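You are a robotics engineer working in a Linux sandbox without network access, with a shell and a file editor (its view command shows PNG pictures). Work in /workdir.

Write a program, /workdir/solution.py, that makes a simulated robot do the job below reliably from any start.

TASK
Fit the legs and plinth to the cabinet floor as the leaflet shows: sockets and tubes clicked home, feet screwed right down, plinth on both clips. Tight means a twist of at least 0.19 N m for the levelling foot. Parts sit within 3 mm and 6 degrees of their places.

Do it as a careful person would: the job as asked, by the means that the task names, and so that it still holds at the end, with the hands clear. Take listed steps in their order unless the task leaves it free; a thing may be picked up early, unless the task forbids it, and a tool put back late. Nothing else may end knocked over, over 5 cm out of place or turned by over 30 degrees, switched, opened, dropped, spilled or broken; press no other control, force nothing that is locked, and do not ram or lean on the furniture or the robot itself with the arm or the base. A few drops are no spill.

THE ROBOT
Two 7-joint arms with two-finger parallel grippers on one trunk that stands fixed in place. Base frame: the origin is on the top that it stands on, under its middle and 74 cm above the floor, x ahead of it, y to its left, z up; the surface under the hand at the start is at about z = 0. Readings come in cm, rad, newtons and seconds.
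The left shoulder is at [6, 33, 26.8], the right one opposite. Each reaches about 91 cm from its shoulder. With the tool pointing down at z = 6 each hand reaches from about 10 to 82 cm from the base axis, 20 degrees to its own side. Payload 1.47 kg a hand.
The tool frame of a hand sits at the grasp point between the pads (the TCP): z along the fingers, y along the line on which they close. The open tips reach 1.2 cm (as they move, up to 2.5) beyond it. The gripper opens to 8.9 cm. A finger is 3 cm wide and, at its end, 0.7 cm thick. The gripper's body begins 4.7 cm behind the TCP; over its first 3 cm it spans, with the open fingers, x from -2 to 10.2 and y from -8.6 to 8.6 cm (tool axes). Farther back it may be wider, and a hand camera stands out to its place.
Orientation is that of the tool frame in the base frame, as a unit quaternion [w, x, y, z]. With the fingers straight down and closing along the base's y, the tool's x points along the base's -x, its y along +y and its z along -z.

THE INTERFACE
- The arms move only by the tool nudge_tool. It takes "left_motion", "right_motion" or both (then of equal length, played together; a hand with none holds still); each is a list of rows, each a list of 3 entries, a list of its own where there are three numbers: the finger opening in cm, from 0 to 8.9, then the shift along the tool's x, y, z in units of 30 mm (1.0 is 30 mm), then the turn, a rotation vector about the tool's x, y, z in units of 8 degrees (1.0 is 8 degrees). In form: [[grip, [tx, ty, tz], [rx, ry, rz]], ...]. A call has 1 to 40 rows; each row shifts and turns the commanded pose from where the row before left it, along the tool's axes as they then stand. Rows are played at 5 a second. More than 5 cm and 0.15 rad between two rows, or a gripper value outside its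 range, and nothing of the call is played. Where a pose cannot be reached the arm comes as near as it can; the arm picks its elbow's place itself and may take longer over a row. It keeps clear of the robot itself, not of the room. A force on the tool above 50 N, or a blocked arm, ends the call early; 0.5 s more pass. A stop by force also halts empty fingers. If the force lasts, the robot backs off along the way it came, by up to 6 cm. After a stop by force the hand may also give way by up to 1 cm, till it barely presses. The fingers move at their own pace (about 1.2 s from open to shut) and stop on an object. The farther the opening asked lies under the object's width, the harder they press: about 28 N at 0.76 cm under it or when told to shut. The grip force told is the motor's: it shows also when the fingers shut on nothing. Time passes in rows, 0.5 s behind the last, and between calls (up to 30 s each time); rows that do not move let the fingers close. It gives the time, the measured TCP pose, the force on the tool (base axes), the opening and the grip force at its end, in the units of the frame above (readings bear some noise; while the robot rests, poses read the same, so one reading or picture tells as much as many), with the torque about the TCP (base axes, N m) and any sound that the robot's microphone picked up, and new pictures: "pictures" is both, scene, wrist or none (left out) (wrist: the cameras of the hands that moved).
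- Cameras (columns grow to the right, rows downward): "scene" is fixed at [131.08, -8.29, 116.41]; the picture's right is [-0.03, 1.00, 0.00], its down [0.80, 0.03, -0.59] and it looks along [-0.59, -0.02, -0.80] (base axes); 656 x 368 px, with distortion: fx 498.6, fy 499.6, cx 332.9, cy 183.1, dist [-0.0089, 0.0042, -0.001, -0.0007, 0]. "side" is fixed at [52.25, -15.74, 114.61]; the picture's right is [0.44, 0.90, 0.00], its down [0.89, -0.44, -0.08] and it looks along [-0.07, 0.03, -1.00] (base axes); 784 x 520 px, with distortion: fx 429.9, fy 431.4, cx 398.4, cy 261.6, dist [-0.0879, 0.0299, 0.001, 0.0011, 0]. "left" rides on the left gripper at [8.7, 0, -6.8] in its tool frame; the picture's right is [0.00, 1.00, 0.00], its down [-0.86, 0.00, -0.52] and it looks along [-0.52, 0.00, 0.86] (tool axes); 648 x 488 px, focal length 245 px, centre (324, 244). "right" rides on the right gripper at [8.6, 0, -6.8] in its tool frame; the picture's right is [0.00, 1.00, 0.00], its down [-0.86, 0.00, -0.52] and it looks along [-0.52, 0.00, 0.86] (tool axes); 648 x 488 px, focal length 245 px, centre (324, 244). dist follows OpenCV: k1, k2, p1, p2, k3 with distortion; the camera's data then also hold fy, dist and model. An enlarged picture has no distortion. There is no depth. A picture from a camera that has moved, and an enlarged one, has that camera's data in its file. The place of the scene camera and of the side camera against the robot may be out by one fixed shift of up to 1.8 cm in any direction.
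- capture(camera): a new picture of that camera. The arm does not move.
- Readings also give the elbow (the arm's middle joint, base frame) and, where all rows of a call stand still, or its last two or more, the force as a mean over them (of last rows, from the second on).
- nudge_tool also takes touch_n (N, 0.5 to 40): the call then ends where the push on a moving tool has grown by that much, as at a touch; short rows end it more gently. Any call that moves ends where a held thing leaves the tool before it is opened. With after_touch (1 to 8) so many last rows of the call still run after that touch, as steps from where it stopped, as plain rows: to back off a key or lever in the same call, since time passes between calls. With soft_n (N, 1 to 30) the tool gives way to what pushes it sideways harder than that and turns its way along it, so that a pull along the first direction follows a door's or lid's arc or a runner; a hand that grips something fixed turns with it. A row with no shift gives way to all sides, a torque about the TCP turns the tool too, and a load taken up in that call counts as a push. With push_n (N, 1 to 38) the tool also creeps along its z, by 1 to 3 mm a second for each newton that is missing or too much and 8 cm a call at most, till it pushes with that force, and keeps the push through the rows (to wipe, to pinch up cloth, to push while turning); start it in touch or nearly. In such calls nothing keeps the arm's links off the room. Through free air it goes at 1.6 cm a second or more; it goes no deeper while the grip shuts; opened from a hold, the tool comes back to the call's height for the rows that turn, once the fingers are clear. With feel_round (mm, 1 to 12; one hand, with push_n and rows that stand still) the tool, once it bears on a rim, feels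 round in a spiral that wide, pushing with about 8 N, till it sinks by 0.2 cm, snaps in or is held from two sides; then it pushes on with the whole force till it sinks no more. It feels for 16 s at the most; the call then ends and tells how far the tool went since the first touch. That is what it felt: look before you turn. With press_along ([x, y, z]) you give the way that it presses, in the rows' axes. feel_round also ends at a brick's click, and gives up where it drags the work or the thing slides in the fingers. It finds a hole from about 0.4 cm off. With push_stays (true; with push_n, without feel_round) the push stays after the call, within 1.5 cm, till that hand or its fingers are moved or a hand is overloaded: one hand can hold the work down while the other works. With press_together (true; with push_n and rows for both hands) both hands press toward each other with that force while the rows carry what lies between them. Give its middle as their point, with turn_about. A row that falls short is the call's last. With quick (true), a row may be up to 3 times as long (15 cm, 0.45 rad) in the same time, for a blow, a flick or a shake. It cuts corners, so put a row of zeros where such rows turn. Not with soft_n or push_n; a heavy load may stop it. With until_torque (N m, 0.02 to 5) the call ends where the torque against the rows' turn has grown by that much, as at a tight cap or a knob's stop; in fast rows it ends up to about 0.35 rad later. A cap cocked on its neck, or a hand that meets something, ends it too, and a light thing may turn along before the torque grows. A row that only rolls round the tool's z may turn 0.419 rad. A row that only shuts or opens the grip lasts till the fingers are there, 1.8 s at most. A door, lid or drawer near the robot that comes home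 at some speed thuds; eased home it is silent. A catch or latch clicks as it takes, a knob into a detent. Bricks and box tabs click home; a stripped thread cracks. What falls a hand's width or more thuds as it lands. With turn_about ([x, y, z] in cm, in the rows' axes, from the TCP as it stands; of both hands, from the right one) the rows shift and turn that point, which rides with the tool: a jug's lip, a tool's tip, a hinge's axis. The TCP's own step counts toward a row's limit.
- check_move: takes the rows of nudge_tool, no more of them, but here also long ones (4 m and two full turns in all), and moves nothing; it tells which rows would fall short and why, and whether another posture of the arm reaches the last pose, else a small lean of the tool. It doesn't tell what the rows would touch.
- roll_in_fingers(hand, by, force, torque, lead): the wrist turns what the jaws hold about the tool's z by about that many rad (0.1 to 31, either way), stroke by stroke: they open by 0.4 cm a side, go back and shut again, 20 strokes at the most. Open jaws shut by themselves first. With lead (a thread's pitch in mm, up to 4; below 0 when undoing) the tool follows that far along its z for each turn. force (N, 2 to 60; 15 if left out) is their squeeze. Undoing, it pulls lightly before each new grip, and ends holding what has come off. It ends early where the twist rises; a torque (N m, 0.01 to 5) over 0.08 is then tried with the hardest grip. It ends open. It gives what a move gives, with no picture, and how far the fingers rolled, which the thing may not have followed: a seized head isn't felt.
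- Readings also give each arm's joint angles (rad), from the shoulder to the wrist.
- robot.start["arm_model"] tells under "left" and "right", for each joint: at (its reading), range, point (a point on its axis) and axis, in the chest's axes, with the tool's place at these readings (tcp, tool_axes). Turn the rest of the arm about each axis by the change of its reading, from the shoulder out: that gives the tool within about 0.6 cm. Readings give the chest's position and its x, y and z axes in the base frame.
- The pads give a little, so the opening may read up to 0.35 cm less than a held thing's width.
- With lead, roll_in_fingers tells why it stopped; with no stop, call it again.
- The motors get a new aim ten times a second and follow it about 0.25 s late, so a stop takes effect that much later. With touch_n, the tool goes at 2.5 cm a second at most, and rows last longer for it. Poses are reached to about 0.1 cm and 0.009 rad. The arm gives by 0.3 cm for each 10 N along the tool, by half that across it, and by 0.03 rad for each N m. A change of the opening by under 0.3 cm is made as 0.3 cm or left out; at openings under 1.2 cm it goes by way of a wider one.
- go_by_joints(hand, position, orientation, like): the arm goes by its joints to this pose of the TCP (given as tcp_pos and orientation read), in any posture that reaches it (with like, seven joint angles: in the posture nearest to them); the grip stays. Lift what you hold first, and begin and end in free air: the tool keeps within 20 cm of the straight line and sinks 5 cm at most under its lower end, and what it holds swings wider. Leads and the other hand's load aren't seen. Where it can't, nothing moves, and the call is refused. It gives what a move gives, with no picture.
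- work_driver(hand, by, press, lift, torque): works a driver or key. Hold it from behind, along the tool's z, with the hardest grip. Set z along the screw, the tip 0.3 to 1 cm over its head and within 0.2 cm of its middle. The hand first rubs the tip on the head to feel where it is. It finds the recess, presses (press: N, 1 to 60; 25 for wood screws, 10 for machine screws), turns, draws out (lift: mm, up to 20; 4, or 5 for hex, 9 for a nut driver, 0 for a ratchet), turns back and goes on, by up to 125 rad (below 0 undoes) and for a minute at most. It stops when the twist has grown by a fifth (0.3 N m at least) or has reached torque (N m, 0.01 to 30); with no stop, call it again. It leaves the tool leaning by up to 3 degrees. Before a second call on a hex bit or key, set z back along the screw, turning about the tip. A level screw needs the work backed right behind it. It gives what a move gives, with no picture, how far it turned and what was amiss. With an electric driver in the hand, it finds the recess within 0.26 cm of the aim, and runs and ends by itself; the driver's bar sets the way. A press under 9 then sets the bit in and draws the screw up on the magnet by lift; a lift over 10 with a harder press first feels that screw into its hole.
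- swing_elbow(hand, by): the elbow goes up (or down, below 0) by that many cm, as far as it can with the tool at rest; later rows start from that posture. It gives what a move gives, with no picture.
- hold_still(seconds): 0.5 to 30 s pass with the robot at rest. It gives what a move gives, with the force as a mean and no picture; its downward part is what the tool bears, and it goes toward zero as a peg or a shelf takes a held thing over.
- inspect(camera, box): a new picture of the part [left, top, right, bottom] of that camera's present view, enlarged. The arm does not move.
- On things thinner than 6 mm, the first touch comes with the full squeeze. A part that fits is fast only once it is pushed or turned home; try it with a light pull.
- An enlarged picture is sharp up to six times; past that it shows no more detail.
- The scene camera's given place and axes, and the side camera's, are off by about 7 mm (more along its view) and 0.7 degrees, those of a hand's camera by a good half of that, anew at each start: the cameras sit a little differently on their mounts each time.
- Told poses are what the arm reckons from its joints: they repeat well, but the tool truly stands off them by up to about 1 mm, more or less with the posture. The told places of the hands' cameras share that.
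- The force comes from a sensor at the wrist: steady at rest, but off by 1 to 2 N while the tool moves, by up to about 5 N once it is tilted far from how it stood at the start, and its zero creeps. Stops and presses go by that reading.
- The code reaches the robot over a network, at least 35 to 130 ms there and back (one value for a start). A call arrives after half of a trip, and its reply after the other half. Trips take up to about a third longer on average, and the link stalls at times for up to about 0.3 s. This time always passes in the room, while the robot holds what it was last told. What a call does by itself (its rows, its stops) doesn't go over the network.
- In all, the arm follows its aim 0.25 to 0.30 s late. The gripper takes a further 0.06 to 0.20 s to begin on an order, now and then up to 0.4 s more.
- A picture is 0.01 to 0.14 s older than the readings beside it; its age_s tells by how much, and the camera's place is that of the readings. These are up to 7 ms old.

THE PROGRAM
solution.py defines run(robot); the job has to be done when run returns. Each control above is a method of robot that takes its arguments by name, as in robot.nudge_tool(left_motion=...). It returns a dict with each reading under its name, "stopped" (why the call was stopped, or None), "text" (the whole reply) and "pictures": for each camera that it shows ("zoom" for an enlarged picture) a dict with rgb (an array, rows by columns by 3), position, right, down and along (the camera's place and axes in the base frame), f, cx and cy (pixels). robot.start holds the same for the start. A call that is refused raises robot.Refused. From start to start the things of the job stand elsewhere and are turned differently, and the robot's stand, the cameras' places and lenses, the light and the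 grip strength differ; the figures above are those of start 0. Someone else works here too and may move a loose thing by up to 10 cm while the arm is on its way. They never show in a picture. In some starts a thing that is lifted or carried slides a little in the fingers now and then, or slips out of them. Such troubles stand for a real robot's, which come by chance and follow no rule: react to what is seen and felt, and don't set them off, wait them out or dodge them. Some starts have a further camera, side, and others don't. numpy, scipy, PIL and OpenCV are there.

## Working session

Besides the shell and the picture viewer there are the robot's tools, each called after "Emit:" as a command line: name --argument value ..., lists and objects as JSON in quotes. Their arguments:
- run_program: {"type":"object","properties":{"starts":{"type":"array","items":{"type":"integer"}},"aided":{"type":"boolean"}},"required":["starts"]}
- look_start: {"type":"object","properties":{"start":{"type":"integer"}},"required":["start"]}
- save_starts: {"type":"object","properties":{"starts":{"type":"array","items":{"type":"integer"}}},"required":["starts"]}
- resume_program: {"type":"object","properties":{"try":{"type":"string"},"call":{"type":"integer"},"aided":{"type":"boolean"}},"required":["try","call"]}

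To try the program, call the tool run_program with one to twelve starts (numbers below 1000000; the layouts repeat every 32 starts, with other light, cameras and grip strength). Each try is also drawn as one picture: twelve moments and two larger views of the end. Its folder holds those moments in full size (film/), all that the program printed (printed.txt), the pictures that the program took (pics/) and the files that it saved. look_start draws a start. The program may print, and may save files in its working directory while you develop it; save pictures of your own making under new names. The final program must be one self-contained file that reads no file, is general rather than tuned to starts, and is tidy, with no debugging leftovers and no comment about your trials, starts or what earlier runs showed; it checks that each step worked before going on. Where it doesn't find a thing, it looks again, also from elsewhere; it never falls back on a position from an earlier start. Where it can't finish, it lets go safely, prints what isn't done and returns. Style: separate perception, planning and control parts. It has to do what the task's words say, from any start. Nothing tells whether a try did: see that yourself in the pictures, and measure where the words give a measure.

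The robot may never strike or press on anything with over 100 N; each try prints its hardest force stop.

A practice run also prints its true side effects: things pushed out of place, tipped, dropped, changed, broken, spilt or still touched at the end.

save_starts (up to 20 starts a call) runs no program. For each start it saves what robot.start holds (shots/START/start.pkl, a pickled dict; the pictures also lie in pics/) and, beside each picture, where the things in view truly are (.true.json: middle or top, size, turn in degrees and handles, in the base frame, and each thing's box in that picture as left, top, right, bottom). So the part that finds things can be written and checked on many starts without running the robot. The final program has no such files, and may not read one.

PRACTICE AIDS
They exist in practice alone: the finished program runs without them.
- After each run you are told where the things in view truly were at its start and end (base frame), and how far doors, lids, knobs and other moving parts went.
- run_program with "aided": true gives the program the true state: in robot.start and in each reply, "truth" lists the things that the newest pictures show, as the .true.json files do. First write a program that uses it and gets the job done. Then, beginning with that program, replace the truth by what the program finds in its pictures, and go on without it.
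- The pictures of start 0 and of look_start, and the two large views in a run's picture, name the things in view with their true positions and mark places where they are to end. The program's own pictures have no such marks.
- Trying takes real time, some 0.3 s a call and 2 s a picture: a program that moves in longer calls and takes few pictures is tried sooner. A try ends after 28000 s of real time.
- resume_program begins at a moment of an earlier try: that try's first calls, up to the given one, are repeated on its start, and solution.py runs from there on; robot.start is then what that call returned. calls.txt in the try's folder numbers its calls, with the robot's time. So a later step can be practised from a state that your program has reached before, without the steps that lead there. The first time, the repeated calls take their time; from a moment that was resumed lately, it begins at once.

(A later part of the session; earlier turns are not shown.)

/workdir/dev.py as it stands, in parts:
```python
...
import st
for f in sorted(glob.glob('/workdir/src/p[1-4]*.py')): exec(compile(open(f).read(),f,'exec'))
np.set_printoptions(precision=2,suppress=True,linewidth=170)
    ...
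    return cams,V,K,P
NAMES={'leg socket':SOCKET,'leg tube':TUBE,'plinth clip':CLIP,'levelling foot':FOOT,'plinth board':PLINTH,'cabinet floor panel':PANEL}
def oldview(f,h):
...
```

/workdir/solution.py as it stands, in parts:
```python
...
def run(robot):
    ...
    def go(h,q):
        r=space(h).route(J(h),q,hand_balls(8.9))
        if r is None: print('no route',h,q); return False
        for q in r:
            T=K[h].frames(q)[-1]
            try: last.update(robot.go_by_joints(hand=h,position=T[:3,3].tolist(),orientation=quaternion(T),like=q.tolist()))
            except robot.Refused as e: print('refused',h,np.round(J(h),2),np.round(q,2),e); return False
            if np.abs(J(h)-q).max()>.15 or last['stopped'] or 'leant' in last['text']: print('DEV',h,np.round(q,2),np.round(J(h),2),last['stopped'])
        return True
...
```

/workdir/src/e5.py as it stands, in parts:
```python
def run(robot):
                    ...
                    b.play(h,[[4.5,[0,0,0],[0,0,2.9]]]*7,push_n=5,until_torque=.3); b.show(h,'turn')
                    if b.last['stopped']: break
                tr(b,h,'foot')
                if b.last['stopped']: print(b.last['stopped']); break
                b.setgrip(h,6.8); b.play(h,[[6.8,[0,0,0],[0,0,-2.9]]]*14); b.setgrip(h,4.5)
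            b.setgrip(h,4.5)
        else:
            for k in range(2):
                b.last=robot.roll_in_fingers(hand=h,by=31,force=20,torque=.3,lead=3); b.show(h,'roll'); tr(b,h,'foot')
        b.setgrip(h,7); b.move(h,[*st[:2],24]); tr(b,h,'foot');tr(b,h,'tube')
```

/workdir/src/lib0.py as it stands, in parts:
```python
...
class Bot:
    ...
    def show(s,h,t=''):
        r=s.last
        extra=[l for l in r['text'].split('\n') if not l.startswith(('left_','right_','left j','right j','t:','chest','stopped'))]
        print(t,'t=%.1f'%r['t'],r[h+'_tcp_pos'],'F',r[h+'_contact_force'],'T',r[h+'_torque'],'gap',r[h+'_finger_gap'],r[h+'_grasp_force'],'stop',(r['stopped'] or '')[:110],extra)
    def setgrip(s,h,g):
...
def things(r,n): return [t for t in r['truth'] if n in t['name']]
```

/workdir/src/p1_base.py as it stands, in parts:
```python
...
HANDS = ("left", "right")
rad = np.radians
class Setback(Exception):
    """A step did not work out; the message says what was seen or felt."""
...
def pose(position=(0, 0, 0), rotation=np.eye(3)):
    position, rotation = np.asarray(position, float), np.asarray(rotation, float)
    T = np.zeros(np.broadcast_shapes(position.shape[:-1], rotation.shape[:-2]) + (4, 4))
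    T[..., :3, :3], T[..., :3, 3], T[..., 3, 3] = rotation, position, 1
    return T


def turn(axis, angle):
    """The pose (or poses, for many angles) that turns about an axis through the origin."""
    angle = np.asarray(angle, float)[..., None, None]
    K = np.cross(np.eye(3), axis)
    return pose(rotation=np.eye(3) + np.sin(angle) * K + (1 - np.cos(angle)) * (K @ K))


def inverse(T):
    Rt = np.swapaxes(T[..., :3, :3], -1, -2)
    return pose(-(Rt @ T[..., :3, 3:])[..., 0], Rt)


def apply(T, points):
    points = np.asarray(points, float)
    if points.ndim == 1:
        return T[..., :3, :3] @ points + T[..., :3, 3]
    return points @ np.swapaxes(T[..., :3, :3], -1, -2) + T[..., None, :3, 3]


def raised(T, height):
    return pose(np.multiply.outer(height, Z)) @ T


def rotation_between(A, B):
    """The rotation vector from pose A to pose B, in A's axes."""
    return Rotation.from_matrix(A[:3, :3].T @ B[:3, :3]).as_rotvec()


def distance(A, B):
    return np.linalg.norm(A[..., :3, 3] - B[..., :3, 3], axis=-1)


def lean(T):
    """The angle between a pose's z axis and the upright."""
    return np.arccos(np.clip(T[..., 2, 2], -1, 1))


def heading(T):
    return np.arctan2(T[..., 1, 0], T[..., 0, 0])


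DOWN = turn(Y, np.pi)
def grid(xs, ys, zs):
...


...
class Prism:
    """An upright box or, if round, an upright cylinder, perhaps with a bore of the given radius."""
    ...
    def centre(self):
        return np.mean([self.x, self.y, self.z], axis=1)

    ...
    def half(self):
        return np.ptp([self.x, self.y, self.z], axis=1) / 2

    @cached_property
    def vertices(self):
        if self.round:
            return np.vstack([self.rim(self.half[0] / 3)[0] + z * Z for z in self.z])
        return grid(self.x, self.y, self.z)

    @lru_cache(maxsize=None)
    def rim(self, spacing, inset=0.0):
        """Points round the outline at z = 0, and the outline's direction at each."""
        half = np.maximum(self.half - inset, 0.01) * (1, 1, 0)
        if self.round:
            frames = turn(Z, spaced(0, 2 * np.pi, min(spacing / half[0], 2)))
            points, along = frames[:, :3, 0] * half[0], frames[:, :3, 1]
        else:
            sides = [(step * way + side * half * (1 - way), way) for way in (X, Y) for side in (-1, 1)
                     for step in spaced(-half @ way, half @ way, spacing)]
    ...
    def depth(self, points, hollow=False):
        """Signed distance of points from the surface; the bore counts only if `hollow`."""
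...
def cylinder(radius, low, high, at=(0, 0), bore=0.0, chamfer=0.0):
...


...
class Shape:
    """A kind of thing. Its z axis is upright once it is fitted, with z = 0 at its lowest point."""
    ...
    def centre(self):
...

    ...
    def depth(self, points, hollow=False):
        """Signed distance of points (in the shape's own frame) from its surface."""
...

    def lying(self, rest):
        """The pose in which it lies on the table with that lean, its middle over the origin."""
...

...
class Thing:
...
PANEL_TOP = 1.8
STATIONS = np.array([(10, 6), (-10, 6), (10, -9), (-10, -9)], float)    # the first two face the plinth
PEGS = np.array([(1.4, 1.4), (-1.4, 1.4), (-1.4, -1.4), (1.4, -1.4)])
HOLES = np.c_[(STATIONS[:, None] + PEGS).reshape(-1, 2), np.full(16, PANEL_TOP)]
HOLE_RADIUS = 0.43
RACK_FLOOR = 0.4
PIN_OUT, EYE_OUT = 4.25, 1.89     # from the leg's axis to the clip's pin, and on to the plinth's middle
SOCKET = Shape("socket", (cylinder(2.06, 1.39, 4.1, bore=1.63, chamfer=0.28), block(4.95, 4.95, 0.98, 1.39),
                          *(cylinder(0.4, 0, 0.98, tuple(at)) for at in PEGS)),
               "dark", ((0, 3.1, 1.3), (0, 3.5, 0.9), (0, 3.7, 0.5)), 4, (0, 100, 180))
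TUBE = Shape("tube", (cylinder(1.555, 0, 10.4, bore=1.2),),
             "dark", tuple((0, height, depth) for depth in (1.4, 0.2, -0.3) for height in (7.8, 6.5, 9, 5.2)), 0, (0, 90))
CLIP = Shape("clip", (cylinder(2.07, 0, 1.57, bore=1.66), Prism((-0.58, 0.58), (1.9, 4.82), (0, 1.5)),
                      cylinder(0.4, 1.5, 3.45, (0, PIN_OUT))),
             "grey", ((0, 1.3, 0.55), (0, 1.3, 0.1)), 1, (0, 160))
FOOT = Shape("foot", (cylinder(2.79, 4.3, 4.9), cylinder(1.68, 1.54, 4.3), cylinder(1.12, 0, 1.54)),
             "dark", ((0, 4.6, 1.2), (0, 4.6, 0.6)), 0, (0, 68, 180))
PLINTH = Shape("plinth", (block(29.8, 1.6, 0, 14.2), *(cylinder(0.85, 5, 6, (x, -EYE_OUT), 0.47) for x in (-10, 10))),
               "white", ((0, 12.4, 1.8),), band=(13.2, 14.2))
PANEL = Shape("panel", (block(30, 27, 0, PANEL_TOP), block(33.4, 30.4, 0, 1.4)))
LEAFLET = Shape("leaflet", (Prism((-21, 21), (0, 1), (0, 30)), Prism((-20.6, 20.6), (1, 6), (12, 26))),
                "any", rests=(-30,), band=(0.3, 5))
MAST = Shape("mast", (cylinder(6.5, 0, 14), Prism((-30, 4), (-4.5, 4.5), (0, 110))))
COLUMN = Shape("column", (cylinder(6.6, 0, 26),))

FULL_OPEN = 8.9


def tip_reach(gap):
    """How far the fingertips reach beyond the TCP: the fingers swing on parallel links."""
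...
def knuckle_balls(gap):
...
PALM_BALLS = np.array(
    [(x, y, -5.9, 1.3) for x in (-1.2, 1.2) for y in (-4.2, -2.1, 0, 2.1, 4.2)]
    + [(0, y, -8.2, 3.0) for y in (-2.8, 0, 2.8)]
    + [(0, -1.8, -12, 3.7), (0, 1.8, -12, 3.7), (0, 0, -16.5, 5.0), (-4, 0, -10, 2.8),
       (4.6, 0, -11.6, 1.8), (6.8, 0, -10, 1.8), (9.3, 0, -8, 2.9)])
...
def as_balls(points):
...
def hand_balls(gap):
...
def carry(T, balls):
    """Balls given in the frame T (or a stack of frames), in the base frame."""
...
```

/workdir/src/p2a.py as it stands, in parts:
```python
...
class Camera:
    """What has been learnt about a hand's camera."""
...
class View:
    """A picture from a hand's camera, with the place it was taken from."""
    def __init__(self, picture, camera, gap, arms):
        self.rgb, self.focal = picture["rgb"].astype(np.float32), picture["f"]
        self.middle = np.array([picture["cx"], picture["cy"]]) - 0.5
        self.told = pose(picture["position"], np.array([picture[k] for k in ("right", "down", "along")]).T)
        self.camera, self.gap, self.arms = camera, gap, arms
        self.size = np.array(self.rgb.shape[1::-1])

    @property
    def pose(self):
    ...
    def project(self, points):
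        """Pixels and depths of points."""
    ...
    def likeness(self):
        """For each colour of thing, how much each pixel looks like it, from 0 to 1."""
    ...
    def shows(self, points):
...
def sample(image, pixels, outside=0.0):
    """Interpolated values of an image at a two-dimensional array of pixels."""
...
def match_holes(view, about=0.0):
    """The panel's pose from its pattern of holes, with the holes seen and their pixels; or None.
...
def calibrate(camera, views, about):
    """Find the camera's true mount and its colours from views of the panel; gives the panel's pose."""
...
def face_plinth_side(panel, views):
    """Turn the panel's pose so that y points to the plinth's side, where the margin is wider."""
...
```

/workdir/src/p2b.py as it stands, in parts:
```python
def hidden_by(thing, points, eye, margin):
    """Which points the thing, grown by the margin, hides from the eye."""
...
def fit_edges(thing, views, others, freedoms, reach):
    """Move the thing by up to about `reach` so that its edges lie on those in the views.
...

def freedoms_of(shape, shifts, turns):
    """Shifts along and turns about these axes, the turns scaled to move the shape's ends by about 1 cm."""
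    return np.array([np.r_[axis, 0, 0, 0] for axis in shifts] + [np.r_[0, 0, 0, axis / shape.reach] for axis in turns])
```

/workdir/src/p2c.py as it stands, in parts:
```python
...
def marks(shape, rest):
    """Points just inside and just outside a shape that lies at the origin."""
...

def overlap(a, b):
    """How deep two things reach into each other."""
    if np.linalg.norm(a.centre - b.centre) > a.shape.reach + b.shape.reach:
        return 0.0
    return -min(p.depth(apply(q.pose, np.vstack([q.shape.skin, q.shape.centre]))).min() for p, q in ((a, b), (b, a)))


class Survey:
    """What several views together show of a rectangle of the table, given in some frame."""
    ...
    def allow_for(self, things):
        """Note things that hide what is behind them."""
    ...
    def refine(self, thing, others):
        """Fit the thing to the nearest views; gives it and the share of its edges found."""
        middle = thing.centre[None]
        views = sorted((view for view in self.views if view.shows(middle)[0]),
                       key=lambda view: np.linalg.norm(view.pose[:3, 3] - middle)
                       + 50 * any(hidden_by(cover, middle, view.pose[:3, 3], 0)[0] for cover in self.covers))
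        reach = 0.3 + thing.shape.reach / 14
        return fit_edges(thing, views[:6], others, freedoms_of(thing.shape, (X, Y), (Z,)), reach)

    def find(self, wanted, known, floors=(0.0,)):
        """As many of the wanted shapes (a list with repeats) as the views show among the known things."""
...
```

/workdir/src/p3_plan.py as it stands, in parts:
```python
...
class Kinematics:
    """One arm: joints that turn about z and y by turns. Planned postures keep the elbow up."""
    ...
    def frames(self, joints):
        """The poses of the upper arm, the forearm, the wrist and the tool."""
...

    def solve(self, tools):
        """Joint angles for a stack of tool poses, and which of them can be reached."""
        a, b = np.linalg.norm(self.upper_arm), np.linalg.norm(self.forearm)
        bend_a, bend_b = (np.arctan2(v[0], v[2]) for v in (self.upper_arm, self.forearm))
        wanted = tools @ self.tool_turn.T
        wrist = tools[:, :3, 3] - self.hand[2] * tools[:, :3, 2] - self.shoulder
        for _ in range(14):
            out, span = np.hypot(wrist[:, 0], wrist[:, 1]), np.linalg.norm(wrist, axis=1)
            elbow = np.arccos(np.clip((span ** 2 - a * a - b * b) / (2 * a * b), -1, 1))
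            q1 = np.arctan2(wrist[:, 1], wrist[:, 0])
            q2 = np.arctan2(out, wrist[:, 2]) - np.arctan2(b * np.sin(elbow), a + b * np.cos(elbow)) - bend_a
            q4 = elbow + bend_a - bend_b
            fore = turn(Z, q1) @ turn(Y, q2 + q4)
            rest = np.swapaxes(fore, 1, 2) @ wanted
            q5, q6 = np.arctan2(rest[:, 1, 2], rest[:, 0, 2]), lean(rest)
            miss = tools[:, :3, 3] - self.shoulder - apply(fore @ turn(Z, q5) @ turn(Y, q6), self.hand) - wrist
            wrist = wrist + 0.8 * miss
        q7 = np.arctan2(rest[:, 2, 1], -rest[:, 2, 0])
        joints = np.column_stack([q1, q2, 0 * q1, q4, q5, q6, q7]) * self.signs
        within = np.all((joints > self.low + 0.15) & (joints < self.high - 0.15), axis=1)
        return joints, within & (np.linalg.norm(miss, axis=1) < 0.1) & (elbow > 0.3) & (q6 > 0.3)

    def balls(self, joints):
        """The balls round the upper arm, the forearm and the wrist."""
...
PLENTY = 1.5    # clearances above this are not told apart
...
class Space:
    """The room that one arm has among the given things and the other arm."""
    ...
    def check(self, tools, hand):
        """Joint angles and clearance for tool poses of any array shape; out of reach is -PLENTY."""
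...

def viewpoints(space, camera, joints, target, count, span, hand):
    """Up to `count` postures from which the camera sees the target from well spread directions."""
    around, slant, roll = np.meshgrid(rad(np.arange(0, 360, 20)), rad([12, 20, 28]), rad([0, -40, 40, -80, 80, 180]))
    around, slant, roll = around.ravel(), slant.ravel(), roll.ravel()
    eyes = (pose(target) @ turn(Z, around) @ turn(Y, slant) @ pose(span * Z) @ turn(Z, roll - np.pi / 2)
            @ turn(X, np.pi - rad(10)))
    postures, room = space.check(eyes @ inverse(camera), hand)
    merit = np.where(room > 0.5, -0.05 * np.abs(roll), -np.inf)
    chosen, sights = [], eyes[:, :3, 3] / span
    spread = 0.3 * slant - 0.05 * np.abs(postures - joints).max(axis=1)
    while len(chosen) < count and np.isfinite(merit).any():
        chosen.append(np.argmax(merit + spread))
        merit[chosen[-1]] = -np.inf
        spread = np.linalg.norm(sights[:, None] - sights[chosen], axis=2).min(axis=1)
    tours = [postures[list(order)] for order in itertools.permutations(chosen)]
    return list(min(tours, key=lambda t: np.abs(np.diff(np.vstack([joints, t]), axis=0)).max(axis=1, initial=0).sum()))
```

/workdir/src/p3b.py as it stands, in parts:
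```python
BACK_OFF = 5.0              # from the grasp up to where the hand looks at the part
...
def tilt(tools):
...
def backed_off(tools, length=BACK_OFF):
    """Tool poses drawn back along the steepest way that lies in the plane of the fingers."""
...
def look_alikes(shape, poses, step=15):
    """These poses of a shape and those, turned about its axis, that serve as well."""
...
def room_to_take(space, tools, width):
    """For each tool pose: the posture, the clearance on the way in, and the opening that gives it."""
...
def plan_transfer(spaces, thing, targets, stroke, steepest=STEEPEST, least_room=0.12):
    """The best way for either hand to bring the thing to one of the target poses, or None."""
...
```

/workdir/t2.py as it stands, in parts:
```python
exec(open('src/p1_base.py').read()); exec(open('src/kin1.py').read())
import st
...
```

```bash
cd /workdir && df -h . | tail -1 && python3 - <<'E'
s=open('src/p1_base.py').read()
s=s.replace('''FULL_OPEN = 8.9
''','''HOLE_GROUP = Shape("holes", tuple(cylinder(HOLE_RADIUS, -0.01, 0, tuple(at)) for at in PEGS))

# In the panel's frame: the part of the table that is searched, and what lies beyond its far end.
BENCH = (-66, -26), (62, 62)
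BEYOND = Shape("room", (Prism((-90, -62), (-70, 70), (0, 100)),))
UNSEEN = Shape("unseen things", (Prism((30, 120), (-90, 90), (0, 27)),))


@dataclass(frozen=True)
class Seat:
    """Heights of a part's lowest point as it is fitted."""
    mouth: float    # where it begins to enter
    rest: float     # how far it sinks without force
    home: float

    @property
    def stroke(self):
        return self.mouth + 3 - self.rest


SEATS = {SOCKET: Seat(1.8, 1.0, 0.9), TUBE: Seat(5.0, 2.5, 2.4), CLIP: Seat(12.8, 5.3, 5.0),
         FOOT: Seat(12.8, 12.3, 11.4), PLINTH: Seat(3.8, 1.8, 1.8)}      # in the leaflet's order
THREAD_PITCH = 0.3
TIGHT = 0.28        # N m

FULL_OPEN = 8.9
''')
open('src/p1_base.py','w').write(s)

s=open('src/p2b.py').read()
i=s.index('def freedoms_of')
s=s[:i]+'''def freedoms_of(shape, shifts, turns=()):
    """Shifts along and turns about these axes, the turns scaled to move the shape's ends by about 1 cm."""
    return np.array([np.r_[axis, 0, 0, 0] for axis in shifts] + [np.r_[0, 0, 0, axis / shape.reach] for axis in turns])


def fit_resting(thing, views, others, reach):
    """Fit a thing that can only slide and turn on its support."""
    spins_unseen = thing.shape.symmetry == 0 and abs(thing.pose[2, 2]) > 0.99
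    return fit_edges(thing, views, others, freedoms_of(thing.shape, (X, Y), () if spins_unseen else (Z,)), reach)


def fit_held(thing, tool, view, others):
    """Fit a thing that may have slid or turned between the fingers."""
    turns = [tool[:3, 1]] + [thing.pose[:3, 2]] * (thing.shape in (SOCKET, CLIP))
    freedoms = freedoms_of(thing.shape, tool[:3, :3].T, turns)
    return max((fit_edges(thing, [view], others, freedoms, reach) for reach in (0.3, 0.6, 1.2)), key=lambda fit: fit[1])
'''
open('src/p2b.py','w').write(s)

s=open('src/p2c.py').read()
s=s.replace('''        reach = 0.3 + thing.shape.reach / 14
        return fit_edges(thing, views[:6], others, freedoms_of(thing.shape, (X, Y), (Z,)), reach)''','''        return fit_resting(thing, views[:6], others, 0.3 + thing.shape.reach / 14)''')
s=s.replace('''def overlap(a, b):''','''def has_gone(thing, view, others):
    """Whether the view shows bare table where the thing should be."""
    points = apply(thing.pose @ inverse(thing.shape.lying(0)), marks(thing.shape, 0)[0])
    points = points[view.shows(points)]
    for other in others:
        points = points[~hidden_by(other, points, view.pose[:3, 3], 0.2)]
    return len(points) > 40 and sample(view.likeness["any"], view.project(points)[0][None]).mean() < 0.55


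def overlap(a, b):''')
open('src/p2c.py','w').write(s)

s=open('src/p3_plan.py').read()
i=s.index('def viewpoints')
s=s[:i]+'''def viewpoints(space, camera, joints, target, count, span, aside=0):
    """Up to `count` postures from which the camera sees the target from well spread directions.

    With `aside`, the camera looks that many degrees to the left and right of the target by turns.
    """
    choices = np.arange(0, 360, 20), [12, 20, 28], [0, -40, 40, -80, 80, 180], np.unique([-aside, aside])
    around, slant, roll, pan = (rad(angles).ravel() for angles in np.meshgrid(*choices))
    eyes = (pose(target) @ turn(Z, around) @ turn(Y, slant) @ pose(span * Z) @ turn(Z, roll - np.pi / 2)
            @ turn(Y, pan) @ turn(X, np.pi - rad(10)))
    postures, room = space.check(eyes @ inverse(camera), hand_balls(FULL_OPEN))
    merit = np.where(room > 1.2, -0.05 * np.abs(roll), -np.inf)
    chosen, sights = [], eyes[:, :3, 3] / span
    spread = 0.3 * slant - 0.05 * np.abs(postures - joints).max(axis=1)
    while len(chosen) < count and np.isfinite(merit).any():
        chosen.append(np.argmax(merit + spread + np.sign(pan) * (-1) ** (len(chosen) // 2)))
        merit[chosen[-1]] = -np.inf
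        spread = np.linalg.norm(sights[:, None] - sights[chosen], axis=2).min(axis=1)
    tours = [postures[list(order)] for order in itertools.permutations(chosen)]
    return list(min(tours, key=lambda t: np.abs(np.diff(np.vstack([joints, t]), axis=0)).max(axis=1, initial=0).sum()))


def nearest_posture(space, joints, tools, hand):
    """Of these tool poses, the index and posture of a clear one that takes little movement."""
    postures, room = space.check(np.stack([tools, raised(tools, -2.0)]), hand)
    effort = np.abs(postures[0] - joints).sum(axis=1) - 4 * room[0] + 10 * np.maximum(np.abs(postures[0, :, 6]) - 2.4, 0)
    effort[(room[0] < 0.1) | (room[1] <= -PLENTY)] = np.inf
    if not np.isfinite(effort).any():
        raise Setback("there is no room for the hand")
    return effort.argmin(), postures[0, effort.argmin()]
'''
open('src/p3_plan.py','w').write(s)
E
cat >> src/p3b.py <<'E'


def free_spots(panel, things):
    """Places on the panel and beside it where a part can be set down for a while, the roomiest first."""
    spots = apply(panel, np.vstack([grid([0], [-1.5, 7, -9], [PANEL_TOP]), grid([-12, 0, 12], [21], [0])]))
    room = [min(thing.depth(spot + 2.5 * Z) for thing in things if thing.shape is not PANEL) for spot in spots]
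    return [spots[n] for n in np.argsort(-np.minimum(room, 9), kind="stable") if room[n] > 5.5]


def plan_staging(spaces, thing, spots, upright_only=False):
    """A transfer that sets the thing down in the open: upright if possible, else nearer to it or as it lies."""
    shape, yaws = thing.shape, turn(Z, rad(np.arange(0, 360, 30)))
    as_it_lies = pose(-thing.centre) @ thing.pose
    attitudes = [shape.lying(0)[None]]
    if not upright_only:
        attitudes += [look_alikes(shape, shape.lying(rest), 30) for rest in shape.rests[1:]
                      if rad(rest + 20) < lean(thing.pose)]
        attitudes += [raised(as_it_lies, -apply(as_it_lies, shape.vertices)[:, 2].min())[None]]
    for attitude, spot in itertools.product(attitudes, spots[:2]):
        transfer = plan_transfer(spaces, thing, pose(spot) @ (yaws[:, None] @ attitude).reshape(-1, 4, 4), 3.0)
        if transfer:
            return transfer
    return None
E
cat > src/p4a.py <<'E'


# ======================================================================================
# Control
# ======================================================================================

STILL = [0.0, 0.0, 0.0]
PARKING = {"left": pose([28, 52, 36]) @ turn(Z, rad(220)) @ DOWN, "right": pose([38, -42, 38]) @ turn(Z, rad(165)) @ DOWN}


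class Arm:
    """One arm with its gripper and camera. `readings` is shared with the other arm."""

    def __init__(self, robot, hand, readings):
        self.robot, self.hand, self.readings = robot, hand, readings
        self.kinematics = Kinematics(readings["arm_model"][hand], np.array(readings["chest position"]))
        self.parked = self.kinematics.solve(PARKING[hand][None])[0][0]
        self.first_view = View(readings["pictures"][hand], None, self.gap, None)
        self.camera = Camera(inverse(self.tool) @ self.first_view.told)
        self.asked_gap = FULL_OPEN
        self.load, self.held, self.width = None, None, 0.0     # the thing held, its pose in the tool frame, its width

    @property
    def tool(self):
        quaternion = np.roll(self.readings[f"{self.hand}_orientation"], -1)
        return pose(self.readings[f"{self.hand}_tcp_pos"], Rotation.from_quat(quaternion).as_matrix())

    @property
    def joints(self):
        return np.array(self.readings[f"{self.hand}_joint angles"])

    @property
    def gap(self):
        return round(float(np.clip(self.readings[f"{self.hand}_finger_gap"], 0, FULL_OPEN)), 1)

    def outline(self):
        """The balls round the hand and what it holds, in the tool frame."""
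        load = [as_balls(apply(self.held, self.load.shape.skin))] if self.load else []
        return np.vstack(load + [hand_balls(self.gap)])

    def body(self, joints):
        """The balls round the whole arm in a posture."""
        hand = np.vstack([(0, -4, 0, 3), (0, 4, 0, 3), knuckle_balls(FULL_OPEN), PALM_BALLS[-10:]])
        return np.vstack([*self.kinematics.balls(joints), carry(self.kinematics.frames(joints)[-1], hand)])

    def call(self, control, **arguments):
        try:
            reply = getattr(self.robot, control)(**arguments)
        except self.robot.Refused as refusal:
            raise Setback(f"the robot refused {control}: {refusal}") from refusal
        self.readings.update(reply)
        DBG.call(self, control, arguments, reply)  #DBG
        if self.load:
            self.load.pose = self.tool @ self.held
            if self.gap < self.width - 0.55:
                name, self.load = self.load.shape.name, None
                raise Setback(f"the {name} has left the fingers")
        return reply

    def play(self, rows, **options):
        return self.call("nudge_tool", **{f"{self.hand}_motion": rows}, **options)

    def is_at(self, goal, within):
        return distance(self.tool, goal) < within and np.linalg.norm(rotation_between(self.tool, goal)) < within / 5

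    def move(self, goal, step=2.0, touch=None):
        """Go straight to a tool pose. With `touch`, stop at that force and tell whether it was met."""
        start = self.tool
        shift, spin = apply(inverse(start), goal[:3, 3]), rotation_between(start, goal)
        count = min(int(max(np.linalg.norm(shift) / step, np.linalg.norm(spin) / 0.1)) + 1, 40)
        rows = [[self.asked_gap, (Rotation.from_rotvec(-spin * n / count).apply(shift) / count / 3).tolist(),
                 (np.degrees(spin) / count / 8).tolist()] for n in range(count)]
        stopped = self.play(rows, **({"touch_n": touch} if touch else {}))["stopped"]
        if not (touch and stopped) and not self.is_at(goal, 1.5):
            raise Setback(f"the {self.hand} hand fell short of its goal ({stopped or 'out of reach'})")
        return bool(stopped)

    def settle(self, goal):
        """Go straight to a tool pose, and correct what the arm falls short of it."""
        for _ in range(3):
            if not self.is_at(goal, 0.04):
                self.move(goal)

    def swing(self, joints):
        goal = self.kinematics.frames(joints)[-1]
        reply = self.call("go_by_joints", hand=self.hand, position=goal[:3, 3].tolist(), like=joints.tolist(),
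                          orientation=np.roll(Rotation.from_matrix(goal[:3, :3]).as_quat(), 1).tolist())
        if not self.is_at(goal, 1.0):
            self.wait(1.0)
            raise Setback(f"the {self.hand} arm stopped on its way ({reply['stopped']})")

    def wait(self, seconds):
        self.call("hold_still", seconds=seconds)

    def set_gap(self, gap):
        gap = float(min(gap, FULL_OPEN))
        if abs(gap - self.asked_gap) > 0.05:
            detour = [[gap - 0.7 * np.sign(gap - 5), STILL, STILL]] * (abs(gap - self.asked_gap) < 0.35)
            self.asked_gap = gap
            self.play(detour + [[gap, STILL, STILL]])

    def grasp(self, thing, held, width):
        self.set_gap(max(width - 1.0, 0) if width > 2.5 else 0)
        if not -0.5 < self.gap - width < 0.25:
            raise Setback(f"the fingers shut to {self.gap} cm on the {thing.shape.name}")
        self.load, self.held, self.width = thing, held, width

    def release(self):
        self.load = None
        self.set_gap(self.width + 0.8)

    def push(self, force, **options):
        """Push straight down with this force; gives the robot's report."""
        down = (-self.tool[2, :3]).tolist()
        return self.play([[self.asked_gap, STILL, STILL]] * 6, push_n=force, press_along=down, **options)["text"]

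    def roll(self, angle, **options):
        count = int(abs(angle) / 0.4) + 1
        return self.play([[self.asked_gap, STILL, [0.0, 0.0, float(np.degrees(angle)) / count / 8]]] * count, **options)

    def look(self, other, points=None):
        """A view from the hand's camera, enlarged round the points if some are given."""
        if points is None:
            picture = self.call("capture", camera=self.hand)["pictures"][self.hand]
        else:
            lens, local = self.first_view, apply(inverse(self.tool @ self.camera.told @ self.camera.error), points)
            pixels = local[:, :2] / np.maximum(local[:, 2:], 1) * lens.focal + lens.middle
            box = np.r_[np.clip(pixels.min(axis=0) - 25, 0, lens.size - 60), np.clip(pixels.max(axis=0) + 25, 60, lens.size)]
            picture = self.call("inspect", camera=self.hand, box=box.astype(int).tolist())["pictures"]["zoom"]
        arms = np.vstack([other.body(other.joints), self.kinematics.balls(self.joints)[0]])
        return DBG.view(View(picture, self.camera, self.gap, arms), self, picture)  #DBG
        return View(picture, self.camera, self.gap, arms)
E
cat > src/p4b.py <<'E'


class Fitter:
    """Does the job step by step, and keeps track of where the things are."""

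    def __init__(self, robot):
        readings = dict(robot.start)
        self.arms = {hand: Arm(robot, hand, readings) for hand in HANDS}
        self.things = [Thing(MAST, pose()), Thing(UNSEEN, pose())]
        self.things += [Thing(COLUMN, pose(arm.kinematics.shoulder * (1, 1, 0))) for arm in self.arms.values()]
        self.panels = {}        # the panel's pose as each arm reckons it
        self.missing = [SOCKET, TUBE, FOOT] * 4 + [CLIP] * 2
        self.placed = {}        # (shape, station) -> the thing that was put there
        self.doubted = []       # things that may not be where they were last seen
        self.to_do = [(shape, station) for shape in SEATS for station in range({CLIP: 2, PLINTH: 1}.get(shape, 4))]

    # ---- getting about

    def other(self, arm):
        return next(other for other in self.arms.values() if other is not arm)

    def without(self, *things):
        return [thing for thing in self.things if thing not in things]

    def loose(self, shapes=SEATS):
        return [thing for thing in self.without(*self.placed.values()) if thing.shape in shapes]

    def space(self, arm, *ignored):
        """The arm's room once the other arm is parked."""
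        other = self.other(arm)
        return Space(arm.kinematics, self.without(arm.load, *ignored), other.body(other.parked))

    def travel(self, arm, joints):
        other = self.other(arm)
        space = Space(arm.kinematics, self.without(arm.load), other.body(other.joints))
        route = space.route(arm.joints, joints, arm.outline())
        if route is None:
            raise Setback(f"the {arm.hand} arm has no clear way")
        for posture in route:
            arm.swing(posture)

    def park(self, arm):
        if not arm.is_at(PARKING[arm.hand], 1.0):
            self.travel(arm, arm.parked)

    def go_to(self, arm, tool):
        joints, reachable = arm.kinematics.solve(tool[None], spare=0.02)
        if not reachable[0]:
            raise Setback(f"the {arm.hand} arm cannot reach its goal")
        self.travel(arm, joints[0])

    def go_over(self, arm, thing, gap, height):
        """Bring the hand upright over a thing's axis, its fingertips `height` above the thing's top."""
        arm.set_gap(gap)
        top = thing.pose @ pose((2 * thing.shape.centre[2] + tip_reach(gap) + height) * Z)
        tools = top @ turn(Z, rad(np.arange(0, 360, 15))) @ DOWN
        number, joints = nearest_posture(self.space(arm), arm.joints, tools, hand_balls(gap))
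        self.travel(arm, joints)
        return tools[number]

    # ---- finding things

    def tour(self, arm, target, count, span=42.0, aside=0, detail=None):
        """Views of a target from several sides; with `detail`, enlarged ones of those points as well."""
        postures = viewpoints(self.space(arm), arm.camera.told, arm.joints, target, count, span, aside)
        views, other = [], self.other(arm)
        if postures:
            self.park(other)
        for joints in postures:
            if self.space(arm).route(arm.joints, joints, arm.outline()) is not None:
                self.travel(arm, joints)
                arm.set_gap(FULL_OPEN)
                views += [arm.look(other)] + ([] if detail is None else [arm.look(other, detail)])
        return views

    def find_panel(self):
        """A first, rough pose of the panel, which may be out by half a turn."""
        arm, other = self.arms["right"], self.arms["left"]
        for each in (arm, other):
            each.move(raised(each.tool, max(33 - each.tool[2, 3], 0)), step=3.0)
        self.park(other)
        for x, y, z, yaw in ((45, -5, 40, 50), (45, -5, 33, 140), (40, 15, 36, 180), (48, -28, 36, 180)):
            self.go_to(arm, pose([x, y, z]) @ turn(Z, rad(yaw)) @ DOWN @ turn(Y, rad(18)))
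            if match := match_holes(arm.look(other)):
                return match[0]
        raise Setback("the cabinet floor was not found")

    def survey(self):
        """Calibrate both cameras on the panel's holes, then find everything on the table."""
        panel, views = self.find_panel(), {}
        for hand, zones in (("right", ((-25, 22, 3), (-33, -3, 5))), ("left", ((32, 3, 4),))):
            arm, holes = self.arms[hand], apply(panel, HOLES)
            views[hand] = self.tour(arm, holes.mean(axis=0), 4, aside=20, detail=holes)
            panel = calibrate(arm.camera, views[hand], heading(panel))
            if not self.panels:
                panel = face_plinth_side(panel, views[hand])
                self.things += [Thing(PANEL, panel), Thing(BEYOND, panel)]
            for x, y, count in zones:
                views[hand] += self.tour(arm, apply(panel, [x, y, PANEL_TOP]), count)
            self.panels[hand] = calibrate(arm.camera, views[hand], heading(panel))
        self.find_fixtures([view for view in views["right"] + views["left"] if view.is_wide])

    def find_fixtures(self, views):
        """Find the leaflet and the plinth, looking from more places until both are seen, then the parts."""
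        panel, arm = self.panels["right"], self.arms["right"]
        unseen = [thing for thing in self.things if thing.shape is UNSEEN]
        for shape, floor in ((LEAFLET, 0.0), (PLINTH, RACK_FLOOR)):
            for x, y in ((-20, 30), (-38, 0), (5, 30), (None, None)):
                found = Survey(views, panel, *BENCH).find([shape], self.without(*unseen), [floor])
                if found or x is None:
                    break
                views += self.tour(arm, apply(panel, [x, y, 0]), 3, span=46.0)
            if not found:
                raise Setback(f"the {shape.name} was not found")
            self.things += found
        self.things = self.without(*unseen)
        self.note_parts(Survey(views, panel, *BENCH), [0.0])

    def note_parts(self, survey, floors):
        survey.allow_for(thing for thing in self.things if thing.shape in (MAST, COLUMN, LEAFLET, PLINTH))
        for thing in survey.find(self.missing, self.things, floors):
            self.things.append(thing)
            self.missing.remove(thing.shape)
        DBG.world(self)  #DBG

    def search(self, middle, radius=18.0):
        """Look round a place, and find anew all the small loose parts that are there."""
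        arm = min(self.arms.values(), key=lambda arm: abs(np.linalg.norm((middle - arm.kinematics.shoulder)[:2]) - 38))
        views = self.tour(arm, middle * (1, 1, 0), 5, span=32.0)
        if len(views) < 4:
            views += self.tour(self.other(arm), middle * (1, 1, 0), 4)
        for thing in self.loose((SOCKET, TUBE, CLIP, FOOT)):
            if np.abs(thing.centre - middle)[:2].max() < radius:
                self.forget(thing)
        reach = np.full(2, radius + 8)
        self.note_parts(Survey(views, pose(middle * (1, 1, 0)), -reach, reach), [0.0, PANEL_TOP])

    def forget(self, thing):
        self.things.remove(thing)
        self.missing.append(thing.shape)

    def search_widely(self, shape):
        for x, y in ((-30, -3), (28, -3), (-25, 20), (0, 0), (25, 20), (-48, 5), (0, 25)):
            if not self.loose([shape]):
                self.search(apply(self.panels["right"], [x, y, 0]))
        if not self.loose([shape]):
            raise Setback(f"no loose {shape.name} was found")

    # ---- moving parts

    def place_of(self, shape, station, hand, height):
        at = (0, STATIONS[0, 1] + PIN_OUT + EYE_OUT) if shape is PLINTH else STATIONS[station]
        return self.panels[hand] @ pose([*at, height])

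    def spaces(self, thing):
        return {hand: self.space(arm, thing) for hand, arm in self.arms.items()}

    def take(self, thing, transfer):
        """Look at the thing from just above it, then pick it up."""
        arm = self.arms[transfer.hand]
        DBG.say("take", thing.shape.name, thing.centre.round(1), transfer.hand, transfer.dbg, np.degrees([tilt(transfer.start @ transfer.grasp), tilt(transfer.target @ transfer.grasp)]).round())  #DBG
        self.park(self.other(arm))
        arm.set_gap(transfer.opening)
        self.go_to(arm, backed_off(transfer.start @ transfer.grasp))
        view = arm.look(self.other(arm))
        seen, share = fit_resting(Thing(thing.shape, transfer.start), [view], self.without(thing), 0.6)
        DBG.fit("pre", view, Thing(thing.shape, transfer.start), seen, share, self.without(thing))  #DBG
        self.doubted = [near for near in self.loose() if np.linalg.norm(near.centre - thing.centre) < 22
                        and has_gone(near, view, self.without(near))]
        if self.doubted or share < 0.4:
            self.doubted = self.doubted or [thing]
            raise Setback(f"a {self.doubted[0].shape.name} is not where it was")
        thing.pose, tool = seen.pose, seen.pose @ transfer.grasp
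        if room_to_take(self.space(arm, thing), tool[None], transfer.width)[1][0] < 0.03:
            raise Setback(f"the {thing.shape.name} has to be taken another way")
        self.doubted = [thing]
        try:
            arm.move(backed_off(tool, BACK_OFF - 0.5))
            if arm.move(tool, step=0.5, touch=6) and distance(arm.tool, tool) > 0.25:
                raise Setback(f"the fingers met something on their way to the {thing.shape.name}")
            arm.grasp(thing, inverse(transfer.grasp), transfer.width)
        except Setback:
            arm.set_gap(transfer.opening)
            arm.move(backed_off(tool))
            raise
        arm.move(backed_off(tool), step=1.2)
        return arm

    def sight(self, arm, target, mate):
        """See how the part sits in the fingers and where its mate is; gives the corrected target."""
        part, others = arm.load, self.without(arm.load)
        shown = [part] + [mate] * bool(mate)
        view = arm.look(self.other(arm), np.vstack([apply(thing.pose, thing.shape.vertices) for thing in shown]))
        seen, share = fit_held(part, arm.tool, view, others)
        DBG.fit("held", view, part, seen, share, others, arm.tool)  #DBG
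        if share > 0.3:
            part.pose, arm.held = seen.pose, inverse(arm.tool) @ seen.pose
        if mate:
            seen, share = fit_edges(mate, [view], self.without(mate, *self.of(PANEL)), freedoms_of(mate.shape, (X, Y)), 0.25)
            DBG.fit("mate", view, mate, seen, share, self.without(mate, *self.of(PANEL)), arm.tool)  #DBG
            if share > 0.4:
                target = pose(seen.centre - mate.centre) @ target
        return target

    def of(self, shape):
        return [thing for thing in self.things if thing.shape is shape]

    def insert(self, arm, target, seat, mate):
        """Lower the held part into its seat; `target` is its pose where it comes to rest."""
        def height():
            return arm.load.pose[2, 3]

        entered = seat.rest + min(0.5 * (seat.mouth - seat.rest), 0.5)
        self.go_to(arm, raised(target, seat.stroke) @ inverse(arm.held))
        for _ in range(3):
            aim = self.sight(arm, target, mate)
            tool = nearest_alike(arm.load, aim) @ inverse(arm.held)
            arm.settle(raised(tool, seat.mouth + 0.5 - seat.rest))
            touched = arm.move(raised(tool, max(seat.mouth - 1.0 - seat.rest, -0.1)), step=0.15, touch=4)
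            DBG.say(" enter", round(height(), 2), touched)  #DBG
            if height() > max(seat.mouth - 0.7, entered):
                DBG.say(arm.push(10, feel_round=4)[-260:]) or  \
                0 and arm.push(10, feel_round=4)
                tool = raised(arm.tool, seat.rest - height())
            if entered < height() < seat.mouth - 0.3:
                arm.move(tool, step=0.4, touch=10)
            DBG.say(" in", round(height(), 2), arm.readings[arm.hand + "_contact_force"])  #DBG
            if height() < entered:
                return
            arm.move(raised(arm.tool, seat.rest + seat.stroke - height()), step=1.0)
        raise Setback(f"the {arm.load.shape.name} does not go into its place")

    def let_go(self, arm):
        """Open the fingers and lift them clear of the part."""
        top = apply(arm.load.pose, arm.load.shape.vertices)[:, 2].max()
        if arm.load.shape is CLIP and top > SEATS[CLIP].home + 2:
            top = SEATS[CLIP].mouth
        arm.release()
        lowest = carry(arm.tool, hand_balls(arm.gap))[:, 2].min()
        arm.move(backed_off(arm.tool, max(top + 1.5 - lowest, 2.0)))

    def set_down(self, arm, target):
        self.go_to(arm, raised(target, 3.0) @ inverse(arm.held))
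        tool = nearest_alike(arm.load, self.sight(arm, target, None)) @ inverse(arm.held)
        arm.move(raised(tool, 0.6))
        arm.move(raised(tool, -0.1), step=0.15, touch=3)
        self.let_go(arm)
        self.doubted = []

    def make_way(self, parts):
        """Set one of the parts down where it is easier to take or, failing that, what is in their way."""
        def nearness(thing):
            return min(np.linalg.norm(thing.centre - part.centre) for part in parts)

        for thing in sorted(self.loose((SOCKET, TUBE, CLIP, FOOT)), key=nearness):
            spots = free_spots(self.panels["right"], self.without(thing))
            if nearness(thing) < 14 and (transfer := plan_staging(self.spaces(thing), thing, spots)):
                return self.set_down(self.take(thing, transfer), transfer.target)
        self.doubted = parts[:1]
        raise Setback(f"no {parts[0].shape.name} can be taken where it lies")

    def bring(self, shape, station):
        """Fetch a part and put it loosely into its place."""
        seat = SEATS[shape]
        targets = look_alikes(shape, self.place_of(shape, station, "right", seat.rest))
        self.search_widely(shape)
        for _ in range(4):
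            plans = [(thing, transfer) for thing in self.loose([shape])
                     if (transfer := plan_transfer(self.spaces(thing), thing, targets, seat.stroke))]
            if plans:
                break
            self.make_way(self.loose([shape]))
        else:
            raise Setback(f"no way was found to bring a {shape.name} to its place")
        thing, transfer = max(plans, key=lambda plan: plan[1].merit)
        arm = self.take(thing, transfer)
        own = self.panels[arm.hand] @ inverse(self.panels["right"])
        mate = {SOCKET: Thing(HOLE_GROUP, self.place_of(shape, station, arm.hand, PANEL_TOP)), PLINTH: None,
                TUBE: self.placed.get((SOCKET, station))}.get(shape, self.placed.get((TUBE, station)))
        for (kind, number), fitted in self.placed.items():
            fitted.pose[:2, 3] = self.place_of(kind, number, arm.hand, 0)[:2, 3]
        self.insert(arm, own @ transfer.target, seat, mate)
        self.placed[shape, station], self.doubted = thing, []
        self.let_go(arm)
        thing.pose = self.place_of(shape, station, arm.hand, seat.rest)
        self.last_arm = arm

    # ---- fastening

    def click_home(self, arm, thing):
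        """Press on a socket's or tube's rim with the fingertips until it snaps in."""
        wall = thing.shape.pieces[0]
        tool = self.go_over(arm, thing, round(wall.half[0] + wall.bore - 0.8, 1), 1.0)
        arm.move(raised(tool, -1.6), step=0.3, touch=4)
        z0 = arm.tool[2, 3]  #DBG
        snapped = any("snap" in arm.push(force, soft_n=2) for force in (30, 38, 38))
        DBG.say(" press", snapped, round(z0 - tool[2, 3], 2), round(arm.tool[2, 3] - tool[2, 3], 2), arm.readings[arm.hand + "_contact_force"], (arm.tool - tool)[:2, 3].round(2))  #DBG
        arm.move(raised(tool, 2.0))
        if not snapped:
            raise Setback(f"the {thing.shape.name} did not click")

    def screw_down(self, arm, foot):
        """Run the foot down its thread in long strokes, then tighten it."""
        width, seat = 2 * FOOT.pieces[0].half[0], SEATS[FOOT]
        tool = self.go_over(arm, foot, width + 1.0, 1.0)
        arm.move(raised(tool, -2.4), step=0.5, touch=6)
        to_turn = 2 * np.pi * ((foot.pose[2, 3] - seat.home) / THREAD_PITCH - 0.45)
        while to_turn > 0.1:
            way = arm.kinematics.signs[6]
            arm.set_gap(width + 1.0)
            arm.roll(-2.7 - way * arm.joints[6])
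            arm.settle(pose([*tool[:2, 3], arm.tool[2, 3]]) @ turn(Z, heading(arm.tool) + np.pi) @ DOWN)
            arm.set_gap(width - 1.0)
            stopped = arm.roll(min(to_turn, 5.4), push_n=4, until_torque=0.2)["stopped"]
            DBG.say(" stroke", (arm.tool - tool)[:3, 3].round(2), arm.joints[6], arm.readings[arm.hand + "_torque"], arm.readings[arm.hand + "_contact_force"], stopped)  #DBG
            to_turn = 0 if stopped else to_turn - 5.4
        foot.pose[2, 3] = seat.home
        arm.set_gap(width + 1.0)
        arm.roll(-1.5 - arm.kinematics.signs[6] * arm.joints[6])
        reply = arm.call("roll_in_fingers", hand=arm.hand, by=25, force=20, torque=TIGHT, lead=10 * THREAD_PITCH)
        DBG.say(" roll", (arm.tool - tool)[:3, 3].round(2), reply["stopped"], reply["text"][-45:])  #DBG
        arm.asked_gap = width + 1.2
        arm.move(raised(arm.tool, 5.0))
        if "torque asked" not in (reply["stopped"] or ""):
            raise Setback("the foot did not come tight")

    def check_seated(self, arm, thing, station):
        """Look whether a part sits where it belongs."""
        goal = Thing(thing.shape, self.place_of(thing.shape, station, arm.hand, SEATS[thing.shape].home))
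        view = arm.look(self.other(arm), apply(goal.pose, goal.shape.vertices))
        freedoms = freedoms_of(thing.shape, (X, Y, Z), (Z,) * bool(thing.shape.symmetry))
        seen, share = fit_edges(goal, [view], self.without(thing), freedoms, 0.6)
        DBG.fit("seat", view, goal, seen, share, self.without(thing))  #DBG
        thing.pose = goal.pose

    def fit(self, shape, station):
        if (shape, station) not in self.placed:
            self.bring(shape, station)
        thing = self.placed[shape, station]
        if shape in (SOCKET, TUBE):
            self.click_home(self.last_arm, thing)
        elif shape is FOOT:
            self.screw_down(self.last_arm, thing)
        self.check_seated(self.last_arm, thing, station)

    # ---- the whole job

    def recover(self):
        """After a setback: put down what is held, and look again for what may have moved."""
        for arm in self.arms.values():
            if arm.load:
                raise NotImplementedError
        while self.doubted:
            thing = self.doubted.pop()
            if thing in self.things:
                self.forget(thing)
                self.search(thing.centre)

    def next_step(self):
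        """The next step in the leaflet's order; stations far from the parts come first."""
        shape = self.to_do[0][0]
        parts = [thing.pose for thing in self.loose([shape])]
        return max((step for step in self.to_do if step[0] is shape),
                   key=lambda step: sum(distance(self.place_of(*step, "right", 0), part) for part in parts))

    def work(self):
        DBG.resume(self) or \
        self.survey()
        while self.to_do:
            DBG.checkpoint(self)  #DBG
            step = self.next_step()
            for attempts_left in range(5, -1, -1):
                try:
                    self.recover()
                    self.fit(*step)
                    break
                except Setback as setback:
                    if not attempts_left:
                        raise
                    print(f"Trying again: {setback}.")
            self.to_do.remove(step)


def run(robot):
    fitter = Fitter(robot)
    try:
        fitter.work()
    except Setback as setback:
        print(f"Giving up: {setback}.")
    finally:  #DBG
        DBG.end(fitter)  #DBG
    for arm in fitter.arms.values():
        fitter.park(arm)
E
python3 - <<'E'
import re
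p='/workdir/src/'
s=open(p+'p4b.py').read()
s=s.replace('''                DBG.say(arm.push(10, feel_round=4)[-260:]) or  \\
                0 and arm.push(10, feel_round=4)
''','''                arm.push(10, feel_round=4)
''')
s=s.replace('''        DBG.resume(self) or \\
        self.survey()
''','''        DBG.resume(self)  #DBG
        self.survey()
''')
open(p+'p4b.py','w').write(s)
s=open(p+'p3_plan.py').read()
s=s.replace("def solve(self, tools):","def solve(self, tools, spare=0.15):").replace('and which of them can be reached."""','and which of them leave the joints `spare` rad of travel."""')
s=s.replace("(joints > self.low + 0.15) & (joints < self.high - 0.15)","(joints > self.low + spare) & (joints < self.high - spare)").replace("(elbow > 0.3) & (q6 > 0.3)","(np.minimum(elbow, q6) > 0.17 + spare)")
open(p+'p3_plan.py','w').write(s)
s=open(p+'p3b.py').read()
s=s.replace('''@lru_cache(maxsize=None)
def grasps_of''','''def nearest_alike(thing, target):
    """The pose that serves as the target and takes the least turning of the thing."""
    alikes = look_alikes(thing.shape, target, step=0.5)
    return alikes[np.argmax(np.einsum("nij,ij->n", alikes[:, :3, :3], thing.pose[:3, :3]))]


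@lru_cache(maxsize=None)
def grasps_of''')
open(p+'p3b.py','w').write(s)
s=open(p+'p2a.py').read()
s=s.replace('''        self.size = np.array(self.rgb.shape[1::-1])
''','''        self.size = np.array(self.rgb.shape[1::-1])
        self.is_wide = self.size[0] > 2 * self.focal
''')
open(p+'p2a.py','w').write(s)
E
cat > src/dbg.py <<'E'


import pickle, os, sys, time, builtins
class Debug:
    def __init__(s): s.n=0; s.views=[]; s.fits=[]; s.t=0; s.truth=None; s.f=None; s.notes=[]; s.tiles=[]
    def say(s,*a):
        if s.f is None: s.f=open('dbg.txt','w')
        builtins.print('%d t%.0f'%(s.n,s.t),*a,file=s.f,flush=True)
    def call(s,arm,control,k,r):
        s.n+=1; s.t=r.get('t',s.t)
        if r.get('truth'): s.truth=r['truth']
        if control in('capture','inspect'): return
        ex=[l for l in r['text'].split('\n') if not l.startswith(('left_','right_','left j','right j','t:','chest','stopped'))]
        if ex or (r['stopped'] and not('touch_n' in k and 'touch' in r['stopped'])): s.say('   >',control,(r['stopped'] or '')[:200],' | '.join(ex)[:300])
        if control=='go_by_joints' and np.abs(arm.joints-k['like']).max()>.35: s.say('   > DEV',np.round(k['like'],2),arm.joints)
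    def view(s,v,arm,P):
        v.index=len(s.views); s.views.append(dict(P={k:x for k,x in P.items() if k!='rgb'},jpg=cv2.imencode('.jpg',P['rgb'],[cv2.IMWRITE_JPEG_QUALITY,97,cv2.IMWRITE_JPEG_SAMPLING_FACTOR,cv2.IMWRITE_JPEG_SAMPLING_FACTOR_444])[1],hand=arm.hand,gap=v.gap,arms=v.arms,tool=arm.tool,joints=arm.joints,truth=s.truth,call=s.n)); return v
    def pack(s,T): return [(t.shape.name,t.pose.copy()) for t in T]
    def near(s,t):
        c=[x for x in s.truth or [] if t.shape.name in x['name'].replace('plinth clip','clip') and 'centre' in x]
        if not c: return ''
        x=min(c,key=lambda x:np.linalg.norm(x['centre']-t.centre)); return 'true%s tilt %s'%((x['centre']-t.centre).round(2),x['tilt'])
    def fit(s,tag,v,a,b,share,others,tool=None):
        R=np.eye(3) if tool is None else tool[:3,:3]
        s.fits.append(dict(tag=tag,view=v.index,a=s.pack([a])[0],b=s.pack([b])[0],share=share,others=s.pack(others)))
        s.say(' ',tag,'#%d'%(len(s.fits)-1),'%.2f'%share,((b.centre-a.centre)@R).round(2),np.degrees(a.pose[:3,:3]@rotation_between(a.pose,b.pose)@R).round(1),s.near(b))
    def world(s,F): s.say('world',len(F.loose()),'missing',[m.name for m in F.missing],'views',len(s.views))
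    def state(s,F):
        return dict(things=s.pack(F.things),panels=F.panels,missing=[m.name for m in F.missing],placed={(k[0].name,k[1]):F.things.index(t) for k,t in F.placed.items()},to_do=[(a.name,b) for a,b in F.to_do],cams={h:vars(a.camera) for h,a in F.arms.items()},gaps={h:a.asked_gap for h,a in F.arms.items()})
    def checkpoint(s,F):
        s.say('CHECKPOINT',F.to_do[0][0].name); s.__dict__.setdefault('cps',{})[s.n]=pickle.loads(pickle.dumps(s.state(F)))
    def resume(s,F):
        if F.arms['left'].readings['t']<5: return
        d,n=open('/workdir/tmp/resume.txt').read().split(); st=pickle.load(open('/workdir/runs/%s/dbg.pkl'%d,'rb'))['cps'][int(n)]; s.n=int(n)
        s.restore(F,st); F.survey=lambda:None
    def restore(s,F,st):
        SH={x.name:x for x in globals().values() if isinstance(x,Shape)}
        F.things=[Thing(SH[a],b) for a,b in st['things']]; F.panels=st['panels']; F.missing=[SH[m] for m in st['missing']]
        F.placed={(SH[k[0]],k[1]):F.things[i] for k,i in st['placed'].items()}; F.to_do=[(SH[a],b) for a,b in st['to_do']]
        for h,a in F.arms.items(): vars(a.camera).update(st['cams'][h]); a.asked_gap=st['gaps'][h]
    def end(s,F):
        s.say('END'); pickle.dump(dict(views=s.views,fits=s.fits,cps=s.__dict__.get('cps',{}),end=s.state(F)),open('dbg.pkl','wb'))
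DBG=Debug()
def print(*a):
    DBG.say(*a)
    if not str(a[0]).startswith(('cal','   found')): builtins.print(*a)
E
cat > build.py <<'E'
import glob,sys
final='final' in sys.argv
src=''.join(open(f).read() for f in sorted(glob.glob('/workdir/src/p[1-4]*.py')))
if final: src=''.join(l for l in src.splitlines(True) if not l.rstrip().endswith('#DBG'))
else: src+=open('/workdir/src/dbg.py').read()
compile(src,'solution.py','exec'); open('/workdir/solution.py','w').write(src); print(len(src.splitlines()),'lines')
E
mv src/p3_plan.py src/p3a.py; python3 build.py
```

```text
/dev/vda        252G  1.9G   80G   3% /
1589 lines
```

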